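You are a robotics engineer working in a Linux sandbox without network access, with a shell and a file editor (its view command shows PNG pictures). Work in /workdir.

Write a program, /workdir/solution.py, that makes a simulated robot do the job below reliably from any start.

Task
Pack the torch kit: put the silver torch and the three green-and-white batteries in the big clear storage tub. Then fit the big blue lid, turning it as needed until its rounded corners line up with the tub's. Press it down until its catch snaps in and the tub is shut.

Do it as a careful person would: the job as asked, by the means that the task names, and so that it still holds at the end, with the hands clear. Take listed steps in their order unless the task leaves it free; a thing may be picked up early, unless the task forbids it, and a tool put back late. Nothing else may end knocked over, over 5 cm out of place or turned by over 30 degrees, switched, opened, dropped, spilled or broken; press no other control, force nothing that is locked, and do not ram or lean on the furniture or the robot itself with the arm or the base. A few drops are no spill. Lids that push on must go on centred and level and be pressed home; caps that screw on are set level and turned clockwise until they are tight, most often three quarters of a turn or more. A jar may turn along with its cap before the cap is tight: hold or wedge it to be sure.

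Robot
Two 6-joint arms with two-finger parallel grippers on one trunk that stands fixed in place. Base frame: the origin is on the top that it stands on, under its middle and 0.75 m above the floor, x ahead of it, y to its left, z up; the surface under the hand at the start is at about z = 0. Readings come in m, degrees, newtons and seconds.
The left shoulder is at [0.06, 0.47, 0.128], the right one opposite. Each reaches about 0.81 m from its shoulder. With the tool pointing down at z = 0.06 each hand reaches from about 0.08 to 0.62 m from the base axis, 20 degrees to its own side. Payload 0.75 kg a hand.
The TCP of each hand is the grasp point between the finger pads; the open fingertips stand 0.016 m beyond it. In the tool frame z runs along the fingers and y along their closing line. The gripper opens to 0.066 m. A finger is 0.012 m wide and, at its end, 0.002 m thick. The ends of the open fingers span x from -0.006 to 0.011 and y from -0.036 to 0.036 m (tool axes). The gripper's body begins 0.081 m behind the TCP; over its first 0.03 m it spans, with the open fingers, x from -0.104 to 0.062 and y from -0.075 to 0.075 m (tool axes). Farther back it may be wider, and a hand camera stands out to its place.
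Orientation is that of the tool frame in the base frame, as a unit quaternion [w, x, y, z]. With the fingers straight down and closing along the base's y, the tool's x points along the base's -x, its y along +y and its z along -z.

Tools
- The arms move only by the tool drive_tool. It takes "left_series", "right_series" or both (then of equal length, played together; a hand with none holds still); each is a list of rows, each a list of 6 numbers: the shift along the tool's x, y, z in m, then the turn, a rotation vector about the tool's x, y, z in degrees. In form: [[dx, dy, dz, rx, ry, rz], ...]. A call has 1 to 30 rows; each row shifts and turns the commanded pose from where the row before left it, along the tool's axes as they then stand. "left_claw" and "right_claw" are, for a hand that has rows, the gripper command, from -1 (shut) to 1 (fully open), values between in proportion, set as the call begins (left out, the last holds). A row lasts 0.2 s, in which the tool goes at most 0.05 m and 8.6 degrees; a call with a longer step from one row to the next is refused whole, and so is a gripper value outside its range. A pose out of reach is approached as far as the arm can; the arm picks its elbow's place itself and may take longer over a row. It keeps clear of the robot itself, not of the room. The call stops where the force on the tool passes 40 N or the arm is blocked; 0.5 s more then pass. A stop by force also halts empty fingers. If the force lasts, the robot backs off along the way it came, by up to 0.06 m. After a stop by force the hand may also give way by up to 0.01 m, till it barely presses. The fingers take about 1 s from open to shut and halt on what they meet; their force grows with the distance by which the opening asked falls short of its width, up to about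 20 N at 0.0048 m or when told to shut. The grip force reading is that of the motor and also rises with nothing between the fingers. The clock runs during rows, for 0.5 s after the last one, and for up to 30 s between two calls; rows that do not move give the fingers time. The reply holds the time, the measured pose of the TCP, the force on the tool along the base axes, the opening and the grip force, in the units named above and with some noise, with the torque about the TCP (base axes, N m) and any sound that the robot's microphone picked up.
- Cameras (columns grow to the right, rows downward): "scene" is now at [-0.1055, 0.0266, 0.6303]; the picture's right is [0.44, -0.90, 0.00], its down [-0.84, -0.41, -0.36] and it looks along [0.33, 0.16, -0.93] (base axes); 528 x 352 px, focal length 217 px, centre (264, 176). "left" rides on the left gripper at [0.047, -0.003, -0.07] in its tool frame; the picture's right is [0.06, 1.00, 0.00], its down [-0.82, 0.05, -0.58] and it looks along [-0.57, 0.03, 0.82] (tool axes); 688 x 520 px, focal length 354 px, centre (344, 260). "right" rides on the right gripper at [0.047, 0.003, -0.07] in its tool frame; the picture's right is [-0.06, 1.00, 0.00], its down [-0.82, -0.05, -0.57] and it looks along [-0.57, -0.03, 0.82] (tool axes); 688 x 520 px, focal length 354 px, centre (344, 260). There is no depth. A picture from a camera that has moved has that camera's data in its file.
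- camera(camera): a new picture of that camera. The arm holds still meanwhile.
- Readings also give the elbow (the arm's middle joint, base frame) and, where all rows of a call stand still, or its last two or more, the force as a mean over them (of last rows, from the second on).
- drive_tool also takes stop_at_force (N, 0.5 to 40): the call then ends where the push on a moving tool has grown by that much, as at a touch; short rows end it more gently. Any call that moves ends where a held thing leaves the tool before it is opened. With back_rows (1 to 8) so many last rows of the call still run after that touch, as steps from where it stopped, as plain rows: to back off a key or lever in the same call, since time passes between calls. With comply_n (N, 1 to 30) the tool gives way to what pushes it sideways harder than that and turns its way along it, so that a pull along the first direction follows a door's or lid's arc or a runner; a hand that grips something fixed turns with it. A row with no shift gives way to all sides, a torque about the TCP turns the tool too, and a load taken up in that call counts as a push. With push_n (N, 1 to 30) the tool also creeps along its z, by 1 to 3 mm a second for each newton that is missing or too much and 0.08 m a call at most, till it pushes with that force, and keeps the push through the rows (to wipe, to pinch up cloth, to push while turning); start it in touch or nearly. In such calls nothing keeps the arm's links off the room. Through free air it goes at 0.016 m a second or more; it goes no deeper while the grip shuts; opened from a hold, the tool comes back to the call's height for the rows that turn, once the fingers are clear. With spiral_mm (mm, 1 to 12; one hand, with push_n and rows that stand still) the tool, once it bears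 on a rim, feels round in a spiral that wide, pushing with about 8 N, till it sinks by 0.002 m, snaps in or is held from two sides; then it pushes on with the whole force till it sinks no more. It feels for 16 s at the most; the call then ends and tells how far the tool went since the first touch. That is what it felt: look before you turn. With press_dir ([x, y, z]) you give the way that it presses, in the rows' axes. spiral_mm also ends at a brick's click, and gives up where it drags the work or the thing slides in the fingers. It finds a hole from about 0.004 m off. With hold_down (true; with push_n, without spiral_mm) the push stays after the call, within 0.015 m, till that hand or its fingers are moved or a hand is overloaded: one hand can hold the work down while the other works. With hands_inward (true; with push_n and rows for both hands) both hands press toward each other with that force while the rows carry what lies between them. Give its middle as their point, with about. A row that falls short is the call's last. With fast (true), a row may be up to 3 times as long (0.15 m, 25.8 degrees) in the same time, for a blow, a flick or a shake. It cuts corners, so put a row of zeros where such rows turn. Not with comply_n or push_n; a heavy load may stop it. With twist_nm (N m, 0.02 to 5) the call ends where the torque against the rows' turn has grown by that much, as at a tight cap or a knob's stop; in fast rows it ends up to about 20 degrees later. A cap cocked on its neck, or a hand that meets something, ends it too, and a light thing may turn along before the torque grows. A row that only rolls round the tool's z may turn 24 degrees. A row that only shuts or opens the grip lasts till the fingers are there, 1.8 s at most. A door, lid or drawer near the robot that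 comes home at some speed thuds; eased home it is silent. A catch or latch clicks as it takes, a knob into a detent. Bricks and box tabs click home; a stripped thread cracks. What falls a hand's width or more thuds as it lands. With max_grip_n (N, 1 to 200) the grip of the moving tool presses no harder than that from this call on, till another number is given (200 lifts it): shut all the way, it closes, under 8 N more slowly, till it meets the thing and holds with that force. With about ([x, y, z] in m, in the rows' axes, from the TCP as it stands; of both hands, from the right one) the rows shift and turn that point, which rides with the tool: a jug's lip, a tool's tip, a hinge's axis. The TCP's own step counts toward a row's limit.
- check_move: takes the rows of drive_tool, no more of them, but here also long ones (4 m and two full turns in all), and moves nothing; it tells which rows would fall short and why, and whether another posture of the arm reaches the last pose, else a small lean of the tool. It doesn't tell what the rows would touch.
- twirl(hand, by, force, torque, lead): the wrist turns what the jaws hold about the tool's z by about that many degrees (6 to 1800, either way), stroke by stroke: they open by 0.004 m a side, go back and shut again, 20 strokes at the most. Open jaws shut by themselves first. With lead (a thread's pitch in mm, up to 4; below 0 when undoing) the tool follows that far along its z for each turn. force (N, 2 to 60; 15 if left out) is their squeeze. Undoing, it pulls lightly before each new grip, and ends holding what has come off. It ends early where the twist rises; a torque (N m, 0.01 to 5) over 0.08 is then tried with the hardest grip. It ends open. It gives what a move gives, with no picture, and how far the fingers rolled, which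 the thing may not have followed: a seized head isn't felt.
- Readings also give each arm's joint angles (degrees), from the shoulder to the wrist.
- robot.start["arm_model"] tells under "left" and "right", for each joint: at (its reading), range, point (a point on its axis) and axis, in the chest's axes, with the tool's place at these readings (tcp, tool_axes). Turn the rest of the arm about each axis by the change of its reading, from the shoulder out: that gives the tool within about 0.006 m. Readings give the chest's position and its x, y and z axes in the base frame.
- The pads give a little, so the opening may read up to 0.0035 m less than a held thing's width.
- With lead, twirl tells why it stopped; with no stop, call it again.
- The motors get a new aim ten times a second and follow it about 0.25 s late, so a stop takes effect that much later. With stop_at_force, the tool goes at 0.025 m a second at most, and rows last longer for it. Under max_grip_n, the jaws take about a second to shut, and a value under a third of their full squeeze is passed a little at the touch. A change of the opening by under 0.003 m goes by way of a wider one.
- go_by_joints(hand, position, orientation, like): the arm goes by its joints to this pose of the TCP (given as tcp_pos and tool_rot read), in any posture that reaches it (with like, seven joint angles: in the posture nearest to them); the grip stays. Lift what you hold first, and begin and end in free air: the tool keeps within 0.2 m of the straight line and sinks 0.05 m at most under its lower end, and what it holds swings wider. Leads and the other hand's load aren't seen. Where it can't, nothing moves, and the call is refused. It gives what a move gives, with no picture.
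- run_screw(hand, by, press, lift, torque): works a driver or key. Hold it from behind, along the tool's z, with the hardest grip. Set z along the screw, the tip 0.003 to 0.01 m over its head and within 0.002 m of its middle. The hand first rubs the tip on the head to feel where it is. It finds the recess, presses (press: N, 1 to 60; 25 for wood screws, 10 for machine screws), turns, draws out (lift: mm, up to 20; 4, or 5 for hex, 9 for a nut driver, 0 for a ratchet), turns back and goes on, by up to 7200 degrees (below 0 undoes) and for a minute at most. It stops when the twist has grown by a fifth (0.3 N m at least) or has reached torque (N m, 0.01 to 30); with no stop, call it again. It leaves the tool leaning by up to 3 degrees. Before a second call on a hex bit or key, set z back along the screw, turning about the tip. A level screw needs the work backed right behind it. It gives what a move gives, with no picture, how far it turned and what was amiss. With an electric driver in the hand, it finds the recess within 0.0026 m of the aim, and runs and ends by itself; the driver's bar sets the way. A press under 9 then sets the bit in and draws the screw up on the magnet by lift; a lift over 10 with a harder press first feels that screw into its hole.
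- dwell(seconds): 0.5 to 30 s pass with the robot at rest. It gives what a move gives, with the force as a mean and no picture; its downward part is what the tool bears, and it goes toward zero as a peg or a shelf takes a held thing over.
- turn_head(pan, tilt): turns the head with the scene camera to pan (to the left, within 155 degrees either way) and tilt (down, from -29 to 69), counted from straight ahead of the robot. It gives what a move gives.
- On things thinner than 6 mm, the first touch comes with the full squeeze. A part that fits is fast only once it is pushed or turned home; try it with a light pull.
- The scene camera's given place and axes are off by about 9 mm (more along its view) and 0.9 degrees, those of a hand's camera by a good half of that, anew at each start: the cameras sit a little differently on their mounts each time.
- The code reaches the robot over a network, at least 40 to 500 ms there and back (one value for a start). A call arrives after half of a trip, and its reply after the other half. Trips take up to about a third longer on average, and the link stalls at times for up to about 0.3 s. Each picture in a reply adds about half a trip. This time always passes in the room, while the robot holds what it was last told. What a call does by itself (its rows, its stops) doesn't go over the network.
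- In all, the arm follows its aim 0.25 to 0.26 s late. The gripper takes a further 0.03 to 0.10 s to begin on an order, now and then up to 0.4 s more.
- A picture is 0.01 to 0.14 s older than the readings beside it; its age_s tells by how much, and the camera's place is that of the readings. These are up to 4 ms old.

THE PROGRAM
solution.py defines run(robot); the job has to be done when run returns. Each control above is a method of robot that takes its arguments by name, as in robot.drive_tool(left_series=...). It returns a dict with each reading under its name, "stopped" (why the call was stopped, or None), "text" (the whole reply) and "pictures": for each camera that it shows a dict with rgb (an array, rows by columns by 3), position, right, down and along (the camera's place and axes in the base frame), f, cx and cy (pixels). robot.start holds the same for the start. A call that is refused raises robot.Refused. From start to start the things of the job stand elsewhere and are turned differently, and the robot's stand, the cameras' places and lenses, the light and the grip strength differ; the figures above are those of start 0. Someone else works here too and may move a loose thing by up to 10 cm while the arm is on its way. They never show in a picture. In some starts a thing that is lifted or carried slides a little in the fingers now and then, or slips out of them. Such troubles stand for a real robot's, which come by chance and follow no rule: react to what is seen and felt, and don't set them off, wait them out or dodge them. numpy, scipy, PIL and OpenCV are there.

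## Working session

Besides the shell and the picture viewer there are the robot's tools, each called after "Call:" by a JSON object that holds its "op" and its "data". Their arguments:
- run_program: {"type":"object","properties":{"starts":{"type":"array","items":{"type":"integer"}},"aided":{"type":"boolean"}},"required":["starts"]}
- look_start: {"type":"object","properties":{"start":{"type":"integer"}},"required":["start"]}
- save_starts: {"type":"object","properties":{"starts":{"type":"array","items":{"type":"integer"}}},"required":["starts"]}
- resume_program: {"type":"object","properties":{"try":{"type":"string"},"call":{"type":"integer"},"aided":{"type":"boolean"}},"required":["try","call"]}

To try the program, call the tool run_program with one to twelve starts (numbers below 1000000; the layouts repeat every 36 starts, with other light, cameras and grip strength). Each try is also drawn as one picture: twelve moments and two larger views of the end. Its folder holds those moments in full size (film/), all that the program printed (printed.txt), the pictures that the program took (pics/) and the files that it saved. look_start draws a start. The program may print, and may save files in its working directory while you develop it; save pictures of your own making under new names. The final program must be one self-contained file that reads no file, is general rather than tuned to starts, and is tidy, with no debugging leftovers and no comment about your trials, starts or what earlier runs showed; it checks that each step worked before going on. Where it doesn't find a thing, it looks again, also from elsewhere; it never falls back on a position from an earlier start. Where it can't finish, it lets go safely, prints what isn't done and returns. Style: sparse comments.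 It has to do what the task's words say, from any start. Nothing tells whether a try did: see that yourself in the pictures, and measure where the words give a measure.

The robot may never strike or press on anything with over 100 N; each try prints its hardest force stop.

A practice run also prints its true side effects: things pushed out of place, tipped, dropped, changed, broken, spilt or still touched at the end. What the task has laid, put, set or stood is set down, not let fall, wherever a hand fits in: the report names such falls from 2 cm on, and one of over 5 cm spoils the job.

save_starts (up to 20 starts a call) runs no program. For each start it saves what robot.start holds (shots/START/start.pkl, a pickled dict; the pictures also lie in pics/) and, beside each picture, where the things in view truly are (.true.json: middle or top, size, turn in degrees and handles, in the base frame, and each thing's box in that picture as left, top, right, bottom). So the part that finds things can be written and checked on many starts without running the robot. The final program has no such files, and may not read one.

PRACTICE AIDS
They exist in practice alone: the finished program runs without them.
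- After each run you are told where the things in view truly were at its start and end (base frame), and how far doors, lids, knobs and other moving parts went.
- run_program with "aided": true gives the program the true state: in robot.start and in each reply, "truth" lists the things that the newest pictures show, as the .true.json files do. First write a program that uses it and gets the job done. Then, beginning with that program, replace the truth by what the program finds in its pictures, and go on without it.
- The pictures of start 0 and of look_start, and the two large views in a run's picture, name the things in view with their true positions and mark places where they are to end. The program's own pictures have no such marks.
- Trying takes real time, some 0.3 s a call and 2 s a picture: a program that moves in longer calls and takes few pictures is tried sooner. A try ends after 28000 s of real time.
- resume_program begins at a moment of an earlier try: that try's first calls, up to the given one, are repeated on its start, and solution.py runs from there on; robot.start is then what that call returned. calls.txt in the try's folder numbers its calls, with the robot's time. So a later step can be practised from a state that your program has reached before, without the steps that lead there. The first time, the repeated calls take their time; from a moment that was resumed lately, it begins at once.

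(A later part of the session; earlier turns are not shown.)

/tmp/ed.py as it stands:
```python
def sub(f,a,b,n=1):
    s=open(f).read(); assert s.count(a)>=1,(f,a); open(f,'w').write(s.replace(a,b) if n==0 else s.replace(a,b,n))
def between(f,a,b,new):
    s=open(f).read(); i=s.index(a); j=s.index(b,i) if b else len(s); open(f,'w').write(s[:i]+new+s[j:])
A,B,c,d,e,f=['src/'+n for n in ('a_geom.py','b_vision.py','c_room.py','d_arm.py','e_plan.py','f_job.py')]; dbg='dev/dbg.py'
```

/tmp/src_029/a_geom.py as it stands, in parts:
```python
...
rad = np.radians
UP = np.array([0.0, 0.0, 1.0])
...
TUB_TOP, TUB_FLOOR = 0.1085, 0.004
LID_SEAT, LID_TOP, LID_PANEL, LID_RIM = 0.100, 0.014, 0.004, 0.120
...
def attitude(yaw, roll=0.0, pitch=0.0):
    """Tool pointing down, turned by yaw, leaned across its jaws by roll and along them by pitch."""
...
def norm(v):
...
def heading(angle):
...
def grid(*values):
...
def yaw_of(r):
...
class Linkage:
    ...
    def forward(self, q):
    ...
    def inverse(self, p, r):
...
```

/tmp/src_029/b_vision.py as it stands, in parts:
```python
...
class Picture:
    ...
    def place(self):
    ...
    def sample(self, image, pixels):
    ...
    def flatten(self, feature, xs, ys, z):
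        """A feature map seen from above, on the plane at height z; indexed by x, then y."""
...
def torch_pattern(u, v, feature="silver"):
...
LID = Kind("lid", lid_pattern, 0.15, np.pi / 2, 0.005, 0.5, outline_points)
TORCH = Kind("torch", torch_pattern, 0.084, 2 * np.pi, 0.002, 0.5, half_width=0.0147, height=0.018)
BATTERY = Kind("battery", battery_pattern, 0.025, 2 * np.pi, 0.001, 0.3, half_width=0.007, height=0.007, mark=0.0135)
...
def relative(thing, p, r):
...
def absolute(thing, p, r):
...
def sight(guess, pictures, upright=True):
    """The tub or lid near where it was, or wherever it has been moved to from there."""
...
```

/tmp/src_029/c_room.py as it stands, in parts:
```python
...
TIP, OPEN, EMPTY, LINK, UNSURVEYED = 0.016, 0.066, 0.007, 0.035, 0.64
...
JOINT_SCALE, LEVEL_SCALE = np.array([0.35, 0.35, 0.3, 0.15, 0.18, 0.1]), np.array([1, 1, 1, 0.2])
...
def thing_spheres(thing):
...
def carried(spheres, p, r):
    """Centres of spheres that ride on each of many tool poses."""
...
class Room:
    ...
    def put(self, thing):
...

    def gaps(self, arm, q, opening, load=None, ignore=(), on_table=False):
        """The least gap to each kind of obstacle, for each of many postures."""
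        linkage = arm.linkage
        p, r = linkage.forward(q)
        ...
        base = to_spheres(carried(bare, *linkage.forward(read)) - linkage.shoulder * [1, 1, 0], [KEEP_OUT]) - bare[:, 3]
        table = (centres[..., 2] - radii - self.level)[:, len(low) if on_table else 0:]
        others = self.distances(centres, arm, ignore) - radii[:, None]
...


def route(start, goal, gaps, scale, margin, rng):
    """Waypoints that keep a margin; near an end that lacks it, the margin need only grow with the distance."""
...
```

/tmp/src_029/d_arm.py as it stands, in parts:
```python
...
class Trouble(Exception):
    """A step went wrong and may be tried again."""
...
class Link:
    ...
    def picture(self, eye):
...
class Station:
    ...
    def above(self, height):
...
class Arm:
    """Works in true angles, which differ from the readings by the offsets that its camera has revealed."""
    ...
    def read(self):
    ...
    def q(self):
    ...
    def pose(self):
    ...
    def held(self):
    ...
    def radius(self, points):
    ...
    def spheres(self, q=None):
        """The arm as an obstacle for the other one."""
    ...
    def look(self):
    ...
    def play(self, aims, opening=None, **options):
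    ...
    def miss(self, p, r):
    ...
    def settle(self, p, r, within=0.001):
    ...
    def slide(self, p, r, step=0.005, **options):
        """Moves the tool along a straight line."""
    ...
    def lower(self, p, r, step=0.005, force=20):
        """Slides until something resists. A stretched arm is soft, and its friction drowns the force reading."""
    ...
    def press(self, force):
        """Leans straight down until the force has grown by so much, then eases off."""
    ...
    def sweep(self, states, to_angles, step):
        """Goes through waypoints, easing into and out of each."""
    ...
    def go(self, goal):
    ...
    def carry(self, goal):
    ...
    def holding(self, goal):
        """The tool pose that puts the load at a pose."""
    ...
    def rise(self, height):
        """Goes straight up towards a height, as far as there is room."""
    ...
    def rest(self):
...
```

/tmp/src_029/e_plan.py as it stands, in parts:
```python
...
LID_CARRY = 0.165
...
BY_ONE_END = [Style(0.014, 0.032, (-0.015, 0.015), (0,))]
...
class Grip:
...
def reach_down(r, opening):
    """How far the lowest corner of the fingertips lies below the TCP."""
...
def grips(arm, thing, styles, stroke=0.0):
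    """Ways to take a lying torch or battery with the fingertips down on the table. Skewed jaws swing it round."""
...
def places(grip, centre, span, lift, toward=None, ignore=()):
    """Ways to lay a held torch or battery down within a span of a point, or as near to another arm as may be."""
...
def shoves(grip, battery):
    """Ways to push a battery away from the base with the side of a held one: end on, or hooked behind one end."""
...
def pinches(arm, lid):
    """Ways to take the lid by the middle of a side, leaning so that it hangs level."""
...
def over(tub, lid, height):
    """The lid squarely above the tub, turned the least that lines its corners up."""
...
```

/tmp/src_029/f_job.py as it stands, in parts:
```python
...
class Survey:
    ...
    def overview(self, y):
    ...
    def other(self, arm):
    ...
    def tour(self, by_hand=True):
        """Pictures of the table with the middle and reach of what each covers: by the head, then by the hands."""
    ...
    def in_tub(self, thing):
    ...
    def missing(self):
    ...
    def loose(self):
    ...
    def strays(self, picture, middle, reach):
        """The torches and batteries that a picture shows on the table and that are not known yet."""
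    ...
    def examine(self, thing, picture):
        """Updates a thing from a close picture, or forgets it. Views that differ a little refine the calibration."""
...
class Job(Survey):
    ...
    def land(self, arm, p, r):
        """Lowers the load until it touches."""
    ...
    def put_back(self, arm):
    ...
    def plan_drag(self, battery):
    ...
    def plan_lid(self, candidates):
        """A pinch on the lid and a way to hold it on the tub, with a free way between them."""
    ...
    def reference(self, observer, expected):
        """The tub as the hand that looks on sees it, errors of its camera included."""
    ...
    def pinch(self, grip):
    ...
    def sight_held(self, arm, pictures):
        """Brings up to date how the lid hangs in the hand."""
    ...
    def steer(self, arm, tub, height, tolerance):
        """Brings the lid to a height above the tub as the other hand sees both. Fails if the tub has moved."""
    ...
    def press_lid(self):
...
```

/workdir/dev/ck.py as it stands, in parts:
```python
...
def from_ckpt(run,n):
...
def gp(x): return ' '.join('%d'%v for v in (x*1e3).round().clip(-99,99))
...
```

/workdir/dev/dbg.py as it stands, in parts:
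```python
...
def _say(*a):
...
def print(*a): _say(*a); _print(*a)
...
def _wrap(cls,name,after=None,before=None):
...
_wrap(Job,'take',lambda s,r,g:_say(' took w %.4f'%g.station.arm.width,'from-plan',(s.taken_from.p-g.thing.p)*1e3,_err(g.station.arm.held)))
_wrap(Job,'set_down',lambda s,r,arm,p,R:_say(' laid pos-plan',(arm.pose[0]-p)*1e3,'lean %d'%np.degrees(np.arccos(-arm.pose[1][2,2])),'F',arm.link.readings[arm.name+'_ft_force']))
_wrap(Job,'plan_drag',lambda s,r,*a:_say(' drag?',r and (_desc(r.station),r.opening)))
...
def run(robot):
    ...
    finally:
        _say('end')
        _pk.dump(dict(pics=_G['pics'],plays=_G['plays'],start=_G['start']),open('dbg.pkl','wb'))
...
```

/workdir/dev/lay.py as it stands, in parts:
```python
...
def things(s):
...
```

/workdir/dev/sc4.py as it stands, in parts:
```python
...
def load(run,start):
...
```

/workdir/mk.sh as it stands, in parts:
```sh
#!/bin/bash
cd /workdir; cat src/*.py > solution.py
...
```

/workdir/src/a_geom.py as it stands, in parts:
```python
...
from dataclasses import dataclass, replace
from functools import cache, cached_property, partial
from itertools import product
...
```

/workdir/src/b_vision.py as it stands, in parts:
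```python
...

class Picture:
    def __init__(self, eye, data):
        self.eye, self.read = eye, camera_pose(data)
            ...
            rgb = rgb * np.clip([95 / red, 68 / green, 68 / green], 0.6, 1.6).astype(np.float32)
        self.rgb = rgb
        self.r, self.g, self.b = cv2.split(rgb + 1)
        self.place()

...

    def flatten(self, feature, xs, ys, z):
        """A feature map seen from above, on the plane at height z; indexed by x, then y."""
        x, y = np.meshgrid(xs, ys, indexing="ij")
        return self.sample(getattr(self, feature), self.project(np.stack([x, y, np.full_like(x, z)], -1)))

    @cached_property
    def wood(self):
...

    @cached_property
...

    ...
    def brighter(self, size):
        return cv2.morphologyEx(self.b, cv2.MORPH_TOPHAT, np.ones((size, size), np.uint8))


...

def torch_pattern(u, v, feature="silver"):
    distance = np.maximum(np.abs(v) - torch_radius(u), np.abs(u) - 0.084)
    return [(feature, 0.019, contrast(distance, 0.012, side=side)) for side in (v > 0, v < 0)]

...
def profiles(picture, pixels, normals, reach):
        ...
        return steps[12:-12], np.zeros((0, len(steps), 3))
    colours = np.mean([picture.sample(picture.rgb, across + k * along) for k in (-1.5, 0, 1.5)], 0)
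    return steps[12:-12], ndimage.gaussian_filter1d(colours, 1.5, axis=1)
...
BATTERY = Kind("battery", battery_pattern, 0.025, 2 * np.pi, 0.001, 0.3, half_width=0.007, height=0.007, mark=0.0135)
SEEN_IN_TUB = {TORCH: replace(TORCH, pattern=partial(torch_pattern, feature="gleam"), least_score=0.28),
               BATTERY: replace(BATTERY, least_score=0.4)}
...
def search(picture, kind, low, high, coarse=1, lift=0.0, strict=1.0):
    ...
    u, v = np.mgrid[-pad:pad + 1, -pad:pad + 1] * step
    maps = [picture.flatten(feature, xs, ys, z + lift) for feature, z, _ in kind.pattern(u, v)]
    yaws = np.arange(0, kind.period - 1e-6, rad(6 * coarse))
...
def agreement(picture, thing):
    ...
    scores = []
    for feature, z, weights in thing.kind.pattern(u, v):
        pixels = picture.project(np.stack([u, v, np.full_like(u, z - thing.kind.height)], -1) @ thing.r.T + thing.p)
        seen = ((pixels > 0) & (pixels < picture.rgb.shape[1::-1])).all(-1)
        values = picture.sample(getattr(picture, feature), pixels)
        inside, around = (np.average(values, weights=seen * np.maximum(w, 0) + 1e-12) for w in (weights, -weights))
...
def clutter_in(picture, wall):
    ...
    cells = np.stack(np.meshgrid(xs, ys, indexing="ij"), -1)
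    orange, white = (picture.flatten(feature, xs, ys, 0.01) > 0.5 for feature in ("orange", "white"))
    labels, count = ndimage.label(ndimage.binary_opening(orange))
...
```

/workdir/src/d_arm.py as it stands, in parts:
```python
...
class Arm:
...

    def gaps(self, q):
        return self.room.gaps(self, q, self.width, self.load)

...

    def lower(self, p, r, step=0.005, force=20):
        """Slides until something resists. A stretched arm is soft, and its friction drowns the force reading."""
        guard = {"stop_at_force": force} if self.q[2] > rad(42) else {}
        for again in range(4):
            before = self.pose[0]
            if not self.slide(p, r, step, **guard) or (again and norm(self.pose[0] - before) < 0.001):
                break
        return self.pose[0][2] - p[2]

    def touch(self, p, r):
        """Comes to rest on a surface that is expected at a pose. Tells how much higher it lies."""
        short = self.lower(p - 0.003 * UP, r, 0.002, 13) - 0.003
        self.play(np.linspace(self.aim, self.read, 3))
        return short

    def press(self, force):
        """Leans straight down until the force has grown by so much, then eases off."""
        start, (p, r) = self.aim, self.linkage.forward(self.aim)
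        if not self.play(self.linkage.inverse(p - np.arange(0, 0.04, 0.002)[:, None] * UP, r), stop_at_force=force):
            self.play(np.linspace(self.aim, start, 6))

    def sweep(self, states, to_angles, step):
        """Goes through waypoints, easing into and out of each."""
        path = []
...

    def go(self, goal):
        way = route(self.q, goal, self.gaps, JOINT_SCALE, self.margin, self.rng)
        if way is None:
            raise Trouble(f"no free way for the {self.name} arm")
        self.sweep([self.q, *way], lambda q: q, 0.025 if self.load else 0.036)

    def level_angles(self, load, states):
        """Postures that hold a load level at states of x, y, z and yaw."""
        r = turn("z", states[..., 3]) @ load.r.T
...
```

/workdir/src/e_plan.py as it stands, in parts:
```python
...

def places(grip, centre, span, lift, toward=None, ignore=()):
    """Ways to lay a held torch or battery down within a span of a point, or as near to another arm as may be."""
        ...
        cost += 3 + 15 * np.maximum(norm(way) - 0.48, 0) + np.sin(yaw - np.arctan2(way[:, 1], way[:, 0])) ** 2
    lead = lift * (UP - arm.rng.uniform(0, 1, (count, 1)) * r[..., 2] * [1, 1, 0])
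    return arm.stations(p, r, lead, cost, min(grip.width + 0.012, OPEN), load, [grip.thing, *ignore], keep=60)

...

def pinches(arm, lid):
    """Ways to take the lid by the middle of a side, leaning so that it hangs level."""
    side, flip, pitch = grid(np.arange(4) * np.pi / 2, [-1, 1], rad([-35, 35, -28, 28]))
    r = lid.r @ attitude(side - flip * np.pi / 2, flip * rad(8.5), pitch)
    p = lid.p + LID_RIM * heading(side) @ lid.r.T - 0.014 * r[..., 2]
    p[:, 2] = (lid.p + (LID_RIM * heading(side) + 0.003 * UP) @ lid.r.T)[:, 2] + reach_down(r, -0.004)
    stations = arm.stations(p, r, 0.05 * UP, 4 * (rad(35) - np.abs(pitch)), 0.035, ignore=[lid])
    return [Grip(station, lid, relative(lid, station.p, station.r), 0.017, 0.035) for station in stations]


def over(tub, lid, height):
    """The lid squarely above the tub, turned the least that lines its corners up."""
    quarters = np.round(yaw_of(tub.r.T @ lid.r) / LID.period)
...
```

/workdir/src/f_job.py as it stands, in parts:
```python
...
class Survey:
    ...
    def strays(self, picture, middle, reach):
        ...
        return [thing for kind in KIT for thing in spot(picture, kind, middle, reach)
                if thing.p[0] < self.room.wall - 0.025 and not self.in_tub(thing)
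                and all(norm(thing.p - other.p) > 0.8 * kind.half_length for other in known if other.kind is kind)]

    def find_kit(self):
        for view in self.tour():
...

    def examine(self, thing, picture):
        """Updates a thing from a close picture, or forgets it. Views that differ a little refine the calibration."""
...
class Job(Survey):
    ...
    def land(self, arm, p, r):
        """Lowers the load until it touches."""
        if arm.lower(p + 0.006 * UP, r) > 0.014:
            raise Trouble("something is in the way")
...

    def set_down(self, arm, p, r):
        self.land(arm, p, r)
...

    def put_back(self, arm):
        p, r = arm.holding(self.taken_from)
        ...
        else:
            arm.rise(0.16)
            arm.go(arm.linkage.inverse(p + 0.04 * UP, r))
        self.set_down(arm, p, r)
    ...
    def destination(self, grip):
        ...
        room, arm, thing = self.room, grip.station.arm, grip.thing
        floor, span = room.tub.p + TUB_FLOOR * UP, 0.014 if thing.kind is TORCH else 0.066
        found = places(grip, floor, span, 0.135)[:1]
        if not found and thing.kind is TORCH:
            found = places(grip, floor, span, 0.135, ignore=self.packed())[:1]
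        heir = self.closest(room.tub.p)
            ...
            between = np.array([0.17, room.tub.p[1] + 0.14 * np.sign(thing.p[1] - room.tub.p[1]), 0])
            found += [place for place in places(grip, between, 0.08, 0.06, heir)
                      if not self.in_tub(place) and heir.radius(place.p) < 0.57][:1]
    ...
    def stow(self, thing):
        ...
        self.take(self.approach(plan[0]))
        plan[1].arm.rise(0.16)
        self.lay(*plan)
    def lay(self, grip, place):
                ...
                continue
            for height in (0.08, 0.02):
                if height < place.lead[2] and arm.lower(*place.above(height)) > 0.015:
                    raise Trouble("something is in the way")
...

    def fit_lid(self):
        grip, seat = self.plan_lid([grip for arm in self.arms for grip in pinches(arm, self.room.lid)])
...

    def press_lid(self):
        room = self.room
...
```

```bash
cd /workdir; for r in $(ls runs | grep -E '^02[7-9]_'); do grep -E -A2 "misfit 0.113" runs/$r/log.txt 2>/dev/null | grep -E -B2 "misfit 0.1 " | grep -v '^--' | sed -e 's/lean.*//' -e 's/tw \[[^]]*\]//' -e 's/^\[[^]]*\]//' -e 's/misfit//' -e 's/  */ /g' | paste - - - | sed "s/^/$r/" | sed 's/_start/./'; done | cut -c1-230
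```

```text
027.11 0.113 [0.9 1.5] seen [ -1.7 0.5 113.6] sc 71/209 TRUE [ 0. 0. 113.] yaw -1 tilt 1	 laid pos-plan [ 1.3 -0.3 -2.1] 	 0.1 [3.6 1.7] seen [ 3.2 0.8 100.7] sc 72/107 TRUE [ 0. 0. 100.] yaw 0 tilt 0
027.4 0.113 [0.5 1.2] seen [ 0.9 0. 113.6] sc 66/236 TRUE [ 0. 0. 113.] yaw 0 tilt 0	 laid pos-plan [ 0.3 0.1 -3.6] 	 0.1 [4.6 1.1] seen [ 4.3 0.7 100.1] sc 84/168 TRUE [ 0. 1. 100.] yaw 0 tilt 0
028.11 0.113 [0.3 0.6] seen [ -0. -0.2 113.5] sc 84/270 TRUE [ 0. 0. 113.] yaw 1 tilt 0	 laid pos-plan [ 2.9 -1.1 -0.7] 	 0.1 [2.4 0.8] seen [ 1.1 -0.2 100. ] sc 100/155 TRUE [ 0. 0. 100.] yaw -1 tilt 0
028.13 0.113 [0.9 0.4] seen [ -1.1 -0. 112.9] sc 67/256 TRUE [ 0. 1. 113.] yaw 1 tilt 0	 laid pos-plan [ 0.3 -2.9 1.1] 	 0.1 [4.3 1.6] seen [ -1.5 -3.9 100.1] sc 78/267 TRUE [ 0. -1. 100.] yaw 1 tilt 0
028.25 0.113 [0.6 2. ] seen [ -1.2 -0.9 111.9] sc 71/241 TRUE [ 0. 0. 112.] yaw 0 tilt 1	 laid pos-plan [ 0.9 -0.3 -1.6] 	 0.1 [2.2 3.4] seen [ 0.4 1. 98.3] sc 81/168 TRUE [ 0. 0. 100.] yaw 0 tilt 0
028.4 0.113 [0.8 1.4] seen [ -0.8 -0.1 113.5] sc 65/274 TRUE [ 0. 1. 113.] yaw 0 tilt 0	 laid pos-plan [ 0.8 2.6 -4.7] 	 0.1 [3.9 2.5] seen [-3.3 0.7 99.2] sc 80/207 TRUE [ 0. 0. 100.] yaw 1 tilt 0
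029.14 0.113 [1.1 0.9] seen [ -0.2 0.1 113.4] sc 88/253 TRUE [ 1. 1. 113.] yaw -1 tilt 0	 laid pos-plan [ 1.8 2.3 -0.7] 	 0.1 [3.1 1.2] seen [ -0.8 2.6 100. ] sc 91/320 TRUE [ 0. 1. 100.] yaw 0 tilt 0
029.17 0.113 [0.5 2.6] seen [ 0.1 -0.6 115.2] sc 78/205 TRUE [ 0. 0. 115.] yaw 0 tilt 0	 laid pos-plan [-0.8 1.3 -0. ] 	 0.1 [2.1 1.5] seen [ 0.6 -0.8 100.6] sc 80/205 TRUE [ 0. 0. 100.] yaw -2 tilt 0
029.19 0.113 [0.7 0.6] seen [ -0.6 -0.2 113. ] sc 75/260 TRUE [ 0. 1. 113.] yaw -1 tilt 0	 laid pos-plan [ 0.9 1. -1. ] 	 0.1 [2.3 3.7] seen [ 1.1 -0.9 97.6] sc 83/173 TRUE [ 0. 0. 100.] yaw 0 tilt 0
029.22 0.113 [1.2 1.1] seen [ -0.6 0.6 113. ] sc 95/224 TRUE [ 1. 2. 114.] yaw -1 tilt 0	 laid pos-plan [2.3 3.1 3.3] 	 0.1 [1.3 6.3] seen [ 0.7 0.8 104.8] sc 87/187 TRUE [ 2. 3. 108.] yaw -1 tilt 0
029.22 0.113 [0.5 1.5] seen [ -1. 2.6 114.2] sc 79/58 TRUE [ -3. 2. 116.] yaw 1 tilt 1	 laid pos-plan [ 0.7 -0. -2.5] 	 0.1 [2.8 2. ] seen [ 2.3 1.4 99.3] sc 94/68 TRUE [ 0. 0. 100.] yaw 0 tilt 0
029.3 0.113 [0.3 1.4] seen [ 0.1 -0.5 114.1] sc 81/287 TRUE [ 0. 0. 114.] yaw 0 tilt 0	 laid pos-plan [ 0.3 0.8 -0.3] 	 0.1 [1.6 2.5] seen [ 1.4 -0.5 98.8] sc 92/125 TRUE [ 0. 1. 100.] yaw 1 tilt 0
029.30 0.113 [0.5 2.7] seen [ 2. 0.4 110.8] sc 78/252 TRUE [ -1. 1. 112.] yaw 0 tilt 0	 laid pos-plan [-0.2 -0.1 -2.2] 	 0.1 [2.9 2.4] seen [ 2.5 -1.5 99.5] sc 93/114 TRUE [ 0. 0. 100.] yaw 0 tilt 0
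029.48 0.113 [1.1 2.3] seen [ -1.4 -0.4 114.7] sc 71/253 TRUE [ -1. 0. 114.] yaw 0 tilt 0	 laid pos-plan [2. 2.3 0.7] 	 0.1 [1.7 2.9] seen [ 1.2 -0.6 98.2] sc 82/189 TRUE [ 0. 0. 100.] yaw 0 tilt 0
029.8 0.113 [0.8 0.3] seen [ 1.8 -0.6 112.9] sc 81/165 TRUE [ 0. 1. 112.] yaw 0 tilt 0	 laid pos-plan [ 1.2 0.4 -1.1] 	 0.1 [2.2 2.4] seen [ 1.9 0.2 99.7] sc 81/205 TRUE [ 0. 1. 100.] yaw 0 tilt 0
```

```bash
cd /workdir; cat runs/02[5-9]_*/log.txt | grep " kit " | grep -oE "(battery|torch) at [^']*" | python -c "
import sys,re
import numpy as np
T={'battery':[],'torch':[]};F=[]
for l in sys.stdin:
    n=[float(x) for x in re.findall(r'-?\d+\.?\d*',l)]
    if len(n)<8: continue
    (T[l.split()[0]] if np.hypot(n[3],n[4])<25 else F).append(n[-1] if np.hypot(n[3],n[4])<25 else (l.split()[0],n[0],n[1],n[-1]))
for k in T: print(k,len(T[k]),sorted(T[k])[:12])
print(F)"; cat runs/02[7-9]_*/log.txt | grep " see " | grep -oE "battery.*" | awk '{for(i=1;i<=NF;i++) if($i=="sc") print $(i+1)}' | sort -n | head -12 | tr '\n' ' '; cat dev/ck.py
```

```text
battery 84 [0.37, 0.37, 0.41, 0.43, 0.45, 0.46, 0.46, 0.47, 0.47, 0.47, 0.48, 0.48]
torch 28 [0.59, 0.6, 0.6, 0.6, 0.64, 0.64, 0.64, 0.65, 0.66, 0.66, 0.66, 0.67]
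[('battery', 144.0, 651.0, 0.3), ('battery', 147.0, 638.0, 0.32)]
0.36 0.37 0.37 0.40 0.44 0.46 0.47 0.49 0.49 0.49 0.49 0.49 exec(open('dev/off.py').read().split("if __name__")[0])
import types
def from_ckpt(run,n):
    C=pickle.load(open('runs/%s/ckpt.pkl'%run,'rb')); job=Job(types.SimpleNamespace(start=dict(C['start'])))
    c=[c for c in C['ckpt'] if c['n']<=n][-1]
    mk=lambda d:d and Thing({k.name:k for k in (TUB,LID,TORCH,BATTERY)}[d[0]],*d[1:])
    for e in [job.head]+[a.eye for a in job.arms]: e.error=c['errors'][e.name]
    for a,aim in zip(job.arms,c['aims']): a.margin=0.02; setq(a,aim); a.reaches=lambda *a:True
    r=job.room; r.tub,r.lid,r.things,r.clutter,r.wall=mk(c['tub']),mk(c['lid']),[mk(t) for t in c['things']],c['clutter'],c['wall']
    return job
def gp(x): return ' '.join('%d'%v for v in (x*1e3).round().clip(-99,99))
if __name__=='__main__':
  for a in sys.argv[1:]:
    run,n,x,y=a.split(':'); job=from_ckpt(run,int(n)); L=job.arms[0]; room=job.room; P=np.array([float(x),float(y),7])/1e3
    th=min(room.things,key=lambda t:norm(t.p-P)); th.p=P; print(a,'yaw %d'%np.degrees(yaw_of(th.r)))
    t0=time.time(); w=job.plan_shove(th,[t for t in job.loose() if t.kind is BATTERY and t is not th])
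    if w:
        g,S=w; t=absolute(g.load,S.p,S.r); u=S.stroke/norm(S.stroke); sh=np.vstack([np.linspace(0,w,9) for w in (S.lead,S.stroke)])
        print('  shove',desc(g.station),desc(S),'skew %d'%np.degrees(np.arccos(min(1,abs(t.r[:,0]@th.r[:,0])))),(S.p*1e3).round(),(S.stroke*1e3).round(),gp(room.gaps(L,L.linkage.inverse(S.p+sh,S.r),g.width,g.load,[th,g.thing],True).min(0)),'%.0fs'%(time.time()-t0))
    g=job.plan_drag(th)
    if g: print('  grip',desc(g.station),g.opening,gp(room.gaps(L,L.linkage.inverse(g.station.p,g.station.r)[None],g.opening,None,[th],True)[0]))
```

```bash
cd /workdir; python - <<'E'
exec(open('/tmp/ed.py').read())
# memory
sub(A,"from functools import cache, cached_property, partial","from functools import cache, lru_cache, partial")
sub(B,"class Picture:\n",'''def feature(method):
    """A map of how well each pixel fits a material. Only those of the latest pictures are kept."""
    return property(lru_cache(2)(method))


class Picture:
''')
sub(B,"@cached_property","@feature",0)
sub(B,"        self.r, self.g, self.b = cv2.split(rgb + 1)\n","        self.r, self.g, self.b = np.moveaxis(self.rgb, -1, 0)\n")
sub(B,"        self.rgb = rgb\n","        self.rgb = rgb + 1\n")
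sub(B,"def flatten(self, feature, xs, ys, z):","def flatten(self, name, xs, ys, z):")
sub(B,"getattr(self, feature), self.project","getattr(self, name), self.project")
sub(B,'def torch_pattern(u, v, feature="silver"):','def torch_pattern(u, v, name="silver"):')
sub(B,"return [(feature, 0.019,","return [(name, 0.019,")
sub(B,'partial(torch_pattern, feature="gleam")','partial(torch_pattern, name="gleam")')
sub(B,"picture.flatten(feature, xs, ys, z + lift) for feature, z, _ in","picture.flatten(name, xs, ys, z + lift) for name, z, _ in")
sub(B,"for feature, z, weights in thing.kind.pattern","for name, z, weights in thing.kind.pattern")
sub(B,"getattr(picture, feature), pixels","getattr(picture, name), pixels")
sub(B,'(picture.flatten(feature, xs, ys, 0.01) > 0.5 for feature in','(picture.flatten(name, xs, ys, 0.01) > 0.5 for name in')
sub(B,"cv2.morphologyEx(self.b, cv2","cv2.morphologyEx(self.b.copy(), cv2")
sub(B,"    colours = np.mean([picture.sample(picture.rgb, across + k * along) for k in (-1.5, 0, 1.5)], 0)","    colours = np.mean([picture.sample(picture.rgb, across + k * along) for k in (-1.5, 0, 1.5)], 0) - 1")
between(c,"    def gaps(self, arm, q","        linkage = arm.linkage",'''    def gaps(self, arm, q, opening, load=None, ignore=(), on_table=False, droop=0.0):
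        """The least gap to each kind of obstacle, for each of many postures. A load may droop in the fingers."""
        if len(q) > 150:
            return np.vstack([self.gaps(arm, part, opening, load, ignore, on_table, droop)
                              for part in np.array_split(q, len(q) // 100)])
''')
sub(c,"        table = (centres[..., 2] - radii",'''        if load and droop:
            hanging = thing_spheres(load)
            sunk = carried(hanging, p, r) - droop * (0.012 + 0.7 * norm(hanging[:, :3]))[:, None] * UP
            centres, radii = np.concatenate([centres, sunk], 1), np.append(radii, hanging[:, 3])
        table = (centres[..., 2] - radii''')
sub(d,'''    def gaps(self, q):
        return self.room.gaps(self, q, self.width, self.load)''','''    def gaps(self, q, droop=0.0):
        return self.room.gaps(self, q, self.width, self.load, droop=droop)''')
between(d,"    def go(self, goal):","    def level_angles",'''    def go(self, goal):
        for droop in (1.0, 0.5, 0.0) if self.load else (0.0,):
            way = route(self.q, goal, partial(self.gaps, droop=droop), JOINT_SCALE, self.margin, self.rng)
            if way:
                return self.sweep([self.q, *way], lambda q: q, 0.025 if self.load else 0.036)
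        raise Trouble(f"no free way for the {self.name} arm")

''')
between(d,"    def lower(self, p, r","    def press(self",'''    def lower(self, p, r, step=0.005, force=20):
        """Slides down until something resists. Friction also trips the force stop, so a free step tests each stop."""
        guard = {"stop_at_force": force} if self.q[2] > rad(42) else {}
        while self.slide(p, r, step, **guard):
            here = self.pose[0]
            probe = (p - here) * min(1, 0.009 / norm(p - here))
            self.slide(here + probe, r, step)
            if probe[2] > -0.003 or self.pose[0][2] - here[2] > 0.4 * probe[2]:
                self.relax()
                break
        return self.pose[0][2] - p[2]

    def relax(self):
        self.play(np.linspace(self.aim, self.read, 3))

    def touch(self, p, r):
        """Comes to rest on a surface that is expected at a pose. Tells how much higher it lies."""
        short = self.lower(p - 0.003 * UP, r, 0.002, 13) - 0.003
        if (self.aim != self.read).any():
            self.relax()
        return short

''')
sub(d,"        if (self.aim != self.read).any():\n            self.relax()\n        return short","        self.relax()\n        return short")
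sub(d,"    def relax(self):\n        self.play(np.linspace(self.aim, self.read, 3))","    def relax(self):\n        if self.miss(*self.linkage.forward(self.aim + self.eye.error[:6])) > 0.001:\n            self.play(np.linspace(self.aim, self.read, 3))")
# lid pinch
between(e,"def pinches(arm, lid):","def over(",'''def pinches(arm, lid):
    """Ways to take the lid by the middle of a side, leaning as its rim does so that it hangs level."""
    side, flip, pitch = grid(np.arange(4) * np.pi / 2, [-1, 1], rad(np.arange(-35, 36, 7)))
    r = lid.r @ attitude(side - flip * np.pi / 2, flip * rad(12), pitch)
    p = lid.p + LID_RIM * heading(side) @ lid.r.T - 0.014 * r[..., 2]
    p[:, 2] = (lid.p + (LID_RIM * heading(side) + 0.004 * UP) @ lid.r.T)[:, 2] + reach_down(r, -0.004)
    cost = 3 * np.abs(rad(28) - np.abs(pitch)) + 20 * np.maximum(arm.radius(p) - 0.5, 0)
    stations = arm.stations(p, r, 0.05 * UP, cost, 0.035, ignore=[lid])
    return [Grip(station, lid, relative(lid, station.p, station.r), 0.017, 0.035) for station in stations]


''')
sub(e,"def places(grip, centre, span, lift, toward=None, ignore=()):","def places(grip, centre, span, lifts, toward=None, ignore=()):")
sub(e,"    lead = lift * (UP - arm.rng.uniform(0, 1, (count, 1)) * r[..., 2] * [1, 1, 0])\n","""    lift = arm.rng.choice(lifts, count)
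    cost += 15 * (max(lifts) - lift)
    lead = lift[:, None] * (UP - arm.rng.uniform(0, 1, (count, 1)) * r[..., 2] * [1, 1, 0])
""")
sub(f,"""        floor, span = room.tub.p + TUB_FLOOR * UP, 0.014 if thing.kind is TORCH else 0.066
        found = places(grip, floor, span, 0.135)[:1]""","""        floor = room.tub.p + TUB_FLOOR * UP
        span, lifts = (0.014, (0.2, 0.17, 0.135)) if thing.kind is TORCH else (0.066, (0.145, 0.13))
        found = places(grip, floor, span, lifts)[:1]""")
sub(f,"places(grip, floor, span, 0.135, ignore","places(grip, floor, span, lifts, ignore")
sub(f,"places(grip, between, 0.08, 0.06, heir)","places(grip, between, 0.08, [0.07], heir)")
sub(f,"plan[1].arm.rise(0.16)","plan[1].arm.rise(0.23 if thing.kind is TORCH else 0.17)")
sub(f,"""        \"\"\"Lowers the load until it touches.\"\"\"
        if arm.lower(p + 0.006 * UP, r) > 0.014:""","""        \"\"\"Lowers the load until it touches. The torch may hang lower than it was taken.\"\"\"
        if arm.lower(p + 0.006 * UP, r) > (0.03 if arm.load.kind is TORCH else 0.014):""")
sub(f,"for height in (0.08, 0.02):","for height in (0.08, 0.035):")
sub(f,"arm.lower(*place.above(height)) > 0.015:","arm.lower(*place.above(height)) > 0.02:")
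sub(f,"""            arm.rise(0.16)
            arm.go(arm.linkage.inverse(p + 0.04 * UP, r))""","""            arm.rise(0.2)
            arm.go(arm.linkage.inverse(p + 0.06 * UP, r))""")
between(f,"    def find_kit(self):","    def examine(",'''    def unfound(self):
        return self.missing() - Counter(thing.kind for thing in self.loose())

    def find_kit(self):
        for view in self.tour():
            for thing in sorted(self.strays(*view), key=lambda thing: -thing.score):
                if thing.kind in self.unfound():
                    self.room.things.append(thing)
            if not self.unfound():
                return
        if not self.loose():
            raise Trouble("a part of the kit was not found")

''')
sub(f,"if thing.p[0] < self.room.wall - 0.025 and not self.in_tub(thing)","if thing.p[0] < self.room.wall - 0.025 and abs(thing.p[1]) < UNSURVEYED and not self.in_tub(thing)")
between(f,"    def fit_lid(self):","    def press_lid(",'''    def seat(self, arm, tub):
        """Lowers the lid until its groove takes the tub's rim, aiming a little differently each time."""
        for aside in (0.0, 0.0015, 0.0015, 0.002):
            aim = replace(tub, p=tub.p + aside * heading(self.rng.uniform(0, 2 * np.pi)))
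            self.steer(arm, aim, 0.113, 0.0013)
            arm.settle(*arm.holding(over(aim, arm.held, 0.108)), 0.001)
            self.land(arm, *arm.holding(over(aim, arm.held, LID_SEAT)))
            if sight(arm.held, [self.other(arm).look()], upright=False).p[2] - tub.p[2] < LID_SEAT + 0.003:
                break
        self.let_go(arm)
        arm.slide(arm.pose[0] + 0.05 * UP, arm.pose[1], 0.008)

    def fit_lid(self):
        grip, seat = self.plan_lid([grip for arm in self.arms for grip in pinches(arm, self.room.lid)])
        arm, observer = seat.arm, self.other(seat.arm)
        arm.rest()
        tub = self.reference(observer, [arm.spheres(q) for q in (seat.entry, grip.station.entry)])
        self.pinch(grip)
        for _ in range(4):
            arm.slide(arm.pose[0] + (LID_CARRY - arm.held.p[2]) * UP, arm.pose[1], 0.008)
            self.sight_held(arm, [arm.look(), self.overview(arm.held.p[1])])
            arm.carry(over(self.room.tub, absolute(grip.load, seat.p, seat.r), LID_CARRY))
            if self.steer(arm, tub, LID_CARRY, 0.02) and self.steer(arm, tub, 0.13, 0.004):
                self.seat(arm, tub)
                self.room.lid = sight(self.room.lid, [observer.look()], upright=False)
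                return
            grip, seat = self.plan_lid([replace(grip, thing=arm.held, load=arm.load)])
            tub = self.reference(observer, [arm.spheres(seat.entry)])
        raise Trouble("the tub does not stay in place")

''')
between(f,"    def set_down(self, arm, p, r):","    def put_back(",'''    def let_go(self, arm):
        laid = arm.held
        arm.grip(min(arm.width + (0.016 if laid.kind is LID else 0.012), OPEN), 4)
        arm.load = None
        self.room.put(laid)

    def set_down(self, arm, p, r):
        self.land(arm, p, r)
        self.let_go(arm)

''')
sub(dbg,"_wrap(Job,'set_down',","_wrap(Job,'land',")
sub(dbg,"        _say('end')","        import resource; _say('end','rss %d MB cpu %d s'%(resource.getrusage(0).ru_maxrss/1024,resource.getrusage(0).ru_utime))")
E
./mk.sh; grep -n "places(" dev/*.py; python dev/ck.py 028_start0:91:158:464 028_start1:106:45:390
```

```text
1960 solution.py
028_start0:91:158:464 yaw 138Traceback (most recent call last):
  File "/workdir/dev/ck.py", line 20, in <module>
    g=job.plan_drag(th)
  File "<string>", line 1572, in plan_drag
  File "<string>", line 1119, in grips
  File "<string>", line 1017, in stations
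  File "<string>", line 1008, in gaps
  File "<string>", line 696, in gaps
  File "<string>", line 696, in gaps
  File "<string>", line 696, in gaps
  [Previous line repeated 989 more times]
  File "<string>", line 697, in gaps
    sary = _nx.swapaxes(ary, axis, 0)
    return _wrapfunc(a, 'swapaxes', axis1, axis2)
RecursionError: maximum recursion depth exceeded
```

```bash
cd /workdir; sed -i 's|np.array_split(q, len(q) // 100)|np.array_split(q, len(q) // 100 + 1)|' src/c_room.py; cat > dev/why.py <<'E'
exec(open('dev/ck.py').read().split("if __name__=='__main__':")[0])
run,n,x,y=sys.argv[1].split(':'); job=from_ckpt(run,int(n)); L=job.arms[0]; room=job.room; P=np.array([float(x),float(y),7])/1e3
th=min(room.things,key=lambda t:norm(t.p-P)); th.p=P; print('yaw %d'%np.degrees(yaw_of(th.r)),[(t.kind.name,(t.p*1e3).round(),round(np.degrees(yaw_of(t.r)))) for t in room.things],[(c[:,:2].mean(0)*1e3).round() for c in room.clutter], np.degrees(L.eye.error[:6]))
REC=[]
_st=Arm.stations
def st(self,p,r,lead,cost,opening,load=None,ignore=(),keep=120,stroke=0.0):
    lead,stroke=np.broadcast_to(lead,p.shape),np.broadcast_to(stroke,p.shape)
    q=self.linkage.inverse(p,r); G=room.gaps(self,q,opening,load,ignore,True)
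    for i in np.argsort(-G.min(1))[:150]:
        sh=np.vstack([np.linspace(0,w,5) for w in (lead[i],stroke[i])]); g=room.gaps(self,self.linkage.inverse(p[i]+sh,r[i]),opening,load,ignore,True)
        REC.append((g.min(),G[i],g[:5].min(0),g[5:].min(0),cost[i],p[i],r[i],stroke[i],opening,load))
    return _st(self,p,r,lead,cost,opening,load,ignore,keep,stroke)
def report(k=6):
    for m,g0,g1,g2,cost,p,r,s,o,load in sorted(REC,key=lambda t:-t[0])[:k]:
        print('  %.1f at[%s] lead[%s] stroke[%s] c%.1f p%s z%s roll %d o%.0f s%s'%(m*1e3,gp(g0),gp(g1),gp(g2),cost,(p*1e3).round(),(r[:,2]*100).round(),np.degrees(np.arcsin(r[2,1])),o*1e3,(s*1e3).round()))
    REC.clear()
helpers=[t for t in job.loose() if t.kind is BATTERY and t is not th]; holds={}
for h in helpers:
    for g in sorted(grips(L,h,BY_ONE_END),key=lambda g:g.station.cost): holds.setdefault((*np.round(np.abs(g.load.p),3),g.load.p[0]>0),g)
print('holds',[((g.load.p*1e3).round(),round(g.station.cost,1)) for g in holds.values()])
Arm.stations=st
print('drag'); job.plan_drag(th); report()
print('shove')
for g in holds.values():
    if g.load.p[2]>0.006: shoves(g,th)
report(10)
E
python dev/why.py 028_start0:91:156:462; python dev/why.py 028_start1:106:47:389
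```

```text
yaw 138 [('battery', array([229., 231.,   7.]), 168), ('battery', array([ 57., 322.,   7.]), -106), ('battery', array([156., 462.,   7.]), 139), ('torch', array([242.,  43.,  18.]), 39)] [array([219., 403.]), array([318., 569.]), array([224., 402.]), array([311., 573.])] [-1.278 -0.274  0.173  3.547 -1.316  3.176]
holds [(array([12., -0., 20.]), np.float64(0.5)), (array([11., -0., 22.]), np.float64(0.7)), (array([13., -0., 18.]), np.float64(0.9)), (array([-12.,   0.,  20.]), np.float64(1.2)), (array([-11.,   0.,  22.]), np.float64(1.6)), (array([-13.,   0.,  18.]), np.float64(1.7)), (array([-10.,   0.,  24.]), np.float64(1.8)), (array([-11.,   0.,   2.]), np.float64(2.0)), (array([10.,  0.,  1.]), np.float64(2.1)), (array([14., -0., 16.]), np.float64(2.4)), (array([-14.,   0.,  16.]), np.float64(3.1)), (array([ 8., -0., -0.]), np.float64(3.2)), (array([-8.,  0., 25.]), np.float64(3.2)), (array([11., -0.,  2.]), np.float64(3.3)), (array([15., -0., 14.]), np.float64(0.3)), (array([15., -0., 12.]), np.float64(0.3)), (array([-12.,   0.,   3.]), np.float64(0.5)), (array([-13.,   0.,   4.]), np.float64(0.6)), (array([-14.,   0.,   5.]), np.float64(1.4)), (array([-15.,   0.,  12.]), np.float64(3.7))]
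drag
  -3.4 at[99 38 -2 18 74 99 13 12] lead[99 38 -2 18 24 99 13 2] stroke[99 38 -2 18 39 99 13 -3] c2.5 p[180. 451.  17.] z[-67.   9. -74.] roll -8 o32 s[35. -3. -0.]
  -3.4 at[22 25 -2 37 75 99 13 12] lead[22 9 -2 37 24 99 13 0] stroke[22 22 -2 37 40 99 13 -3] c3.4 p[180. 451.  17.] z[-67.   9. -74.] roll 8 o32 s[35. -3. -0.]
  -3.5 at[99 38 -1 -1 58 99 15 7] lead[99 38 -1 -1 1 99 15 7] stroke[99 38 -1 -1 23 99 15 -3] c2.7 p[182. 450.  17.] z[-75.  13. -65.] roll -8 o32 s[35. -3. -0.]
  -3.5 at[16 20 -1 24 58 99 15 7] lead[16 4 -1 24 1 99 15 7] stroke[16 17 -1 24 23 99 15 -3] c3.7 p[182. 450.  17.] z[-75.  13. -65.] roll 8 o32 s[35. -3. -0.]
  -4.5 at[80 21 -4 25 54 99 11 12] lead[79 5 -4 25 -4 99 11 1] stroke[80 17 -4 25 19 99 11 1] c4.4 p[180. 454.  18.] z[-78.   4. -63.] roll 16 o32 s[35. -3. -0.]
  -4.5 at[99 38 -4 -1 54 99 11 12] lead[99 38 -4 -1 -4 99 11 3] stroke[99 38 -4 -1 19 99 11 2] c3.4 p[180. 454.  18.] z[-78.   4. -63.] roll -16 o32 s[35. -3. -0.]
shove
  0.2 at[99 38 0 48 99 99 3 7] lead[99 38 0 48 87 90 3 7] stroke[99 38 0 48 90 99 3 0] c2.1 p[182. 407.  21.] z[-16.  57. -81.] roll 24 o14 s[29. 58.  0.]
  0.2 at[99 31 0 49 99 99 3 7] lead[99 20 0 49 99 99 3 7] stroke[99 31 0 49 99 99 3 0] c2.1 p[182. 407.  21.] z[-16.  57. -81.] roll -24 o14 s[29. 58.  0.]
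  0.1 at[99 38 0 48 99 99 3 7] lead[99 38 0 48 87 90 3 7] stroke[99 38 0 48 99 99 3 0] c3.2 p[182. 407.  21.] z[-16.  57. -81.] roll 24 o14 s[14. 29.  0.]
  0.1 at[99 31 0 49 99 99 3 7] lead[99 20 0 49 99 99 3 7] stroke[99 31 0 49 99 99 3 0] c3.2 p[182. 407.  21.] z[-16.  57. -81.] roll -24 o14 s[14. 29.  0.]
  -0.2 at[99 28 3 42 99 96 3 6] lead[99 15 3 42 99 96 3 6] stroke[99 28 3 42 99 96 3 0] c3.2 p[184. 407.  20.] z[-26.  61. -75.] roll -24 o14 s[14. 29.  0.]
  -0.2 at[99 38 3 34 99 96 3 6] lead[99 38 3 34 76 91 3 6] stroke[99 38 3 34 94 96 3 0] c3.2 p[184. 407.  20.] z[-26.  61. -75.] roll 24 o14 s[14. 29.  0.]
  -0.2 at[99 38 3 34 99 96 3 6] lead[99 38 3 34 76 91 3 6] stroke[99 38 3 34 79 96 3 0] c2.1 p[184. 407.  20.] z[-26.  61. -75.] roll 24 o14 s[29. 58.  0.]
  -0.2 at[99 28 3 42 99 96 3 6] lead[99 15 3 42 99 96 3 6] stroke[99 28 3 42 99 96 3 0] c2.1 p[184. 407.  20.] z[-26.  61. -75.] roll -24 o14 s[29. 58.  0.]
  -0.2 at[99 38 0 48 99 99 3 7] lead[99 38 0 48 87 90 3 7] stroke[99 38 0 48 99 99 3 0] c2.8 p[182. 407.  21.] z[-16.  57. -81.] roll 24 o14 s[20. 40.  0.]
  -0.2 at[99 38 0 48 99 99 3 7] lead[99 38 0 48 87 90 3 7] stroke[99 38 0 48 79 99 3 0] c2.3 p[182. 407.  21.] z[-16.  57. -81.] roll 24 o14 s[40. 81.  0.]
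yaw 9 [('battery', array([189., 399.,   7.]), 53), ('battery', array([ 47., 389.,   7.]), 9), ('battery', array([314., 473.,   7.]), -53), ('torch', array([195.,  71.,  18.]), -139)] [array([243., 449.]), array([325., 604.]), array([316., 623.])] [-0.08  -0.128 -0.111  1.549  1.162 -1.616]
holds [(array([-15.,   0.,   9.]), np.float64(0.2)), (array([15., -0.,  8.]), np.float64(0.3)), (array([-15.,   0.,   8.]), np.float64(0.3)), (array([-15.,   0.,  12.]), np.float64(0.5)), (array([15., -0.,  9.]), np.float64(0.5)), (array([14., -0.,  5.]), np.float64(1.3)), (array([15., -0.,  7.]), np.float64(1.7)), (array([-15.,   0.,  14.]), np.float64(2.3)), (array([-15.,   0.,   7.]), np.float64(2.3))]
drag
  -8.2 at[99 20 -8 12 99 99 7 99] lead[99 4 -8 12 99 99 7 99] stroke[99 16 -8 12 99 99 7 99] c7.9 p[ 16. 373.  18.] z[ 72.  48. -51.] roll -24 o36 s[ -6. -35.  -0.]
  -8.2 at[55 19 -8 12 99 99 4 99] lead[48 2 -8 12 99 99 4 99] stroke[40 16 -8 12 99 95 4 99] c5.7 p[ 19. 374.  17.] z[ 66.  52. -54.] roll -16 o36 s[ -6. -35.  -0.]
  -9.9 at[99 20 -10 12 99 99 4 99] lead[99 4 -10 12 99 99 4 99] stroke[99 17 -10 12 99 99 4 99] c7.6 p[ 20. 375.  18.] z[ 72.  48. -51.] roll -24 o36 s[ -6. -35.  -0.]
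  -11.3 at[99 38 -11 -2 99 99 4 99] lead[99 38 -11 -2 99 99 4 99] stroke[99 38 -11 -2 99 99 4 99] c6.0 p[ 17. 376.  19.] z[ 70.  39. -60.] roll 24 o36 s[ -6. -35.  -0.]
  -11.3 at[99 23 -11 25 99 99 4 99] lead[99 8 -11 25 99 99 4 99] stroke[99 21 -11 25 99 99 4 99] c7.0 p[ 17. 376.  19.] z[ 70.  39. -60.] roll -24 o36 s[ -6. -35.  -0.]
  -11.4 at[99 38 -11 -1 99 99 1 99] lead[99 38 -11 -1 99 99 1 99] stroke[99 38 -11 -1 99 96 1 99] c4.2 p[ 20. 376.  18.] z[ 63.  45. -63.] roll 16 o36 s[ -6. -35.  -0.]
shove
  4.2 at[99 36 7 59 99 99 10 99] lead[99 29 7 59 99 91 10 99] stroke[99 30 4 59 99 74 5 89] c8.1 p[ 10. 341.  21.] z[ 35.  30. -89.] roll -24 o14 s[65. -6.  0.]
  3.9 at[99 36 7 59 99 99 10 99] lead[99 29 7 59 99 91 10 99] stroke[99 36 4 59 99 84 5 99] c8.0 p[ 10. 341.  21.] z[ 35.  30. -89.] roll -24 o14 s[45. -4.  0.]
  3.9 at[99 36 7 59 99 99 10 99] lead[99 29 7 59 99 91 10 99] stroke[99 36 4 59 99 91 5 99] c7.9 p[ 10. 341.  21.] z[ 35.  30. -89.] roll -24 o14 s[32. -3.  0.]
  2.5 at[99 36 7 59 99 99 10 99] lead[99 29 7 59 99 91 10 99] stroke[99 23 3 59 99 63 5 66] c8.3 p[ 10. 341.  21.] z[ 35.  30. -89.] roll -24 o14 s[90. -8.  0.]
  2.4 at[99 36 4 76 99 99 11 99] lead[99 29 4 76 99 82 11 99] stroke[99 22 2 76 99 78 7 99] c7.2 p[ 12. 341.  19.] z[ 16.  27. -95.] roll -12 o14 s[45. -4.  0.]
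  2.3 at[99 36 4 76 99 99 11 99] lead[99 29 4 76 99 82 11 99] stroke[99 27 2 76 99 85 7 99] c7.1 p[ 12. 341.  19.] z[ 16.  27. -95.] roll -12 o14 s[32. -3.  0.]
  2.2 at[99 36 4 76 99 99 11 99] lead[99 29 4 76 99 82 11 99] stroke[99 17 2 76 99 70 2 88] c7.3 p[ 12. 341.  19.] z[ 16.  27. -95.] roll -12 o14 s[65. -6.  0.]
  2.0 at[99 36 4 76 99 99 11 99] lead[99 29 4 76 99 82 11 99] stroke[61 17 3 76 99 61 2 66] c7.5 p[ 12. 341.  19.] z[ 16.  27. -95.] roll -12 o14 s[90. -8.  0.]
  0.2 at[99 37 4 59 99 99 8 99] lead[99 30 4 59 99 94 7 99] stroke[99 27 0 59 99 77 3 88] c7.5 p[  9. 345.  21.] z[ 35.  30. -89.] roll -24 o14 s[65. -6.  0.]
  0.1 at[99 37 4 59 99 99 8 99] lead[99 30 4 59 99 94 7 99] stroke[99 36 0 59 99 87 3 99] c7.4 p[  9. 345.  21.] z[ 35.  30. -89.] roll -24 o14 s[45. -4.  0.]
```

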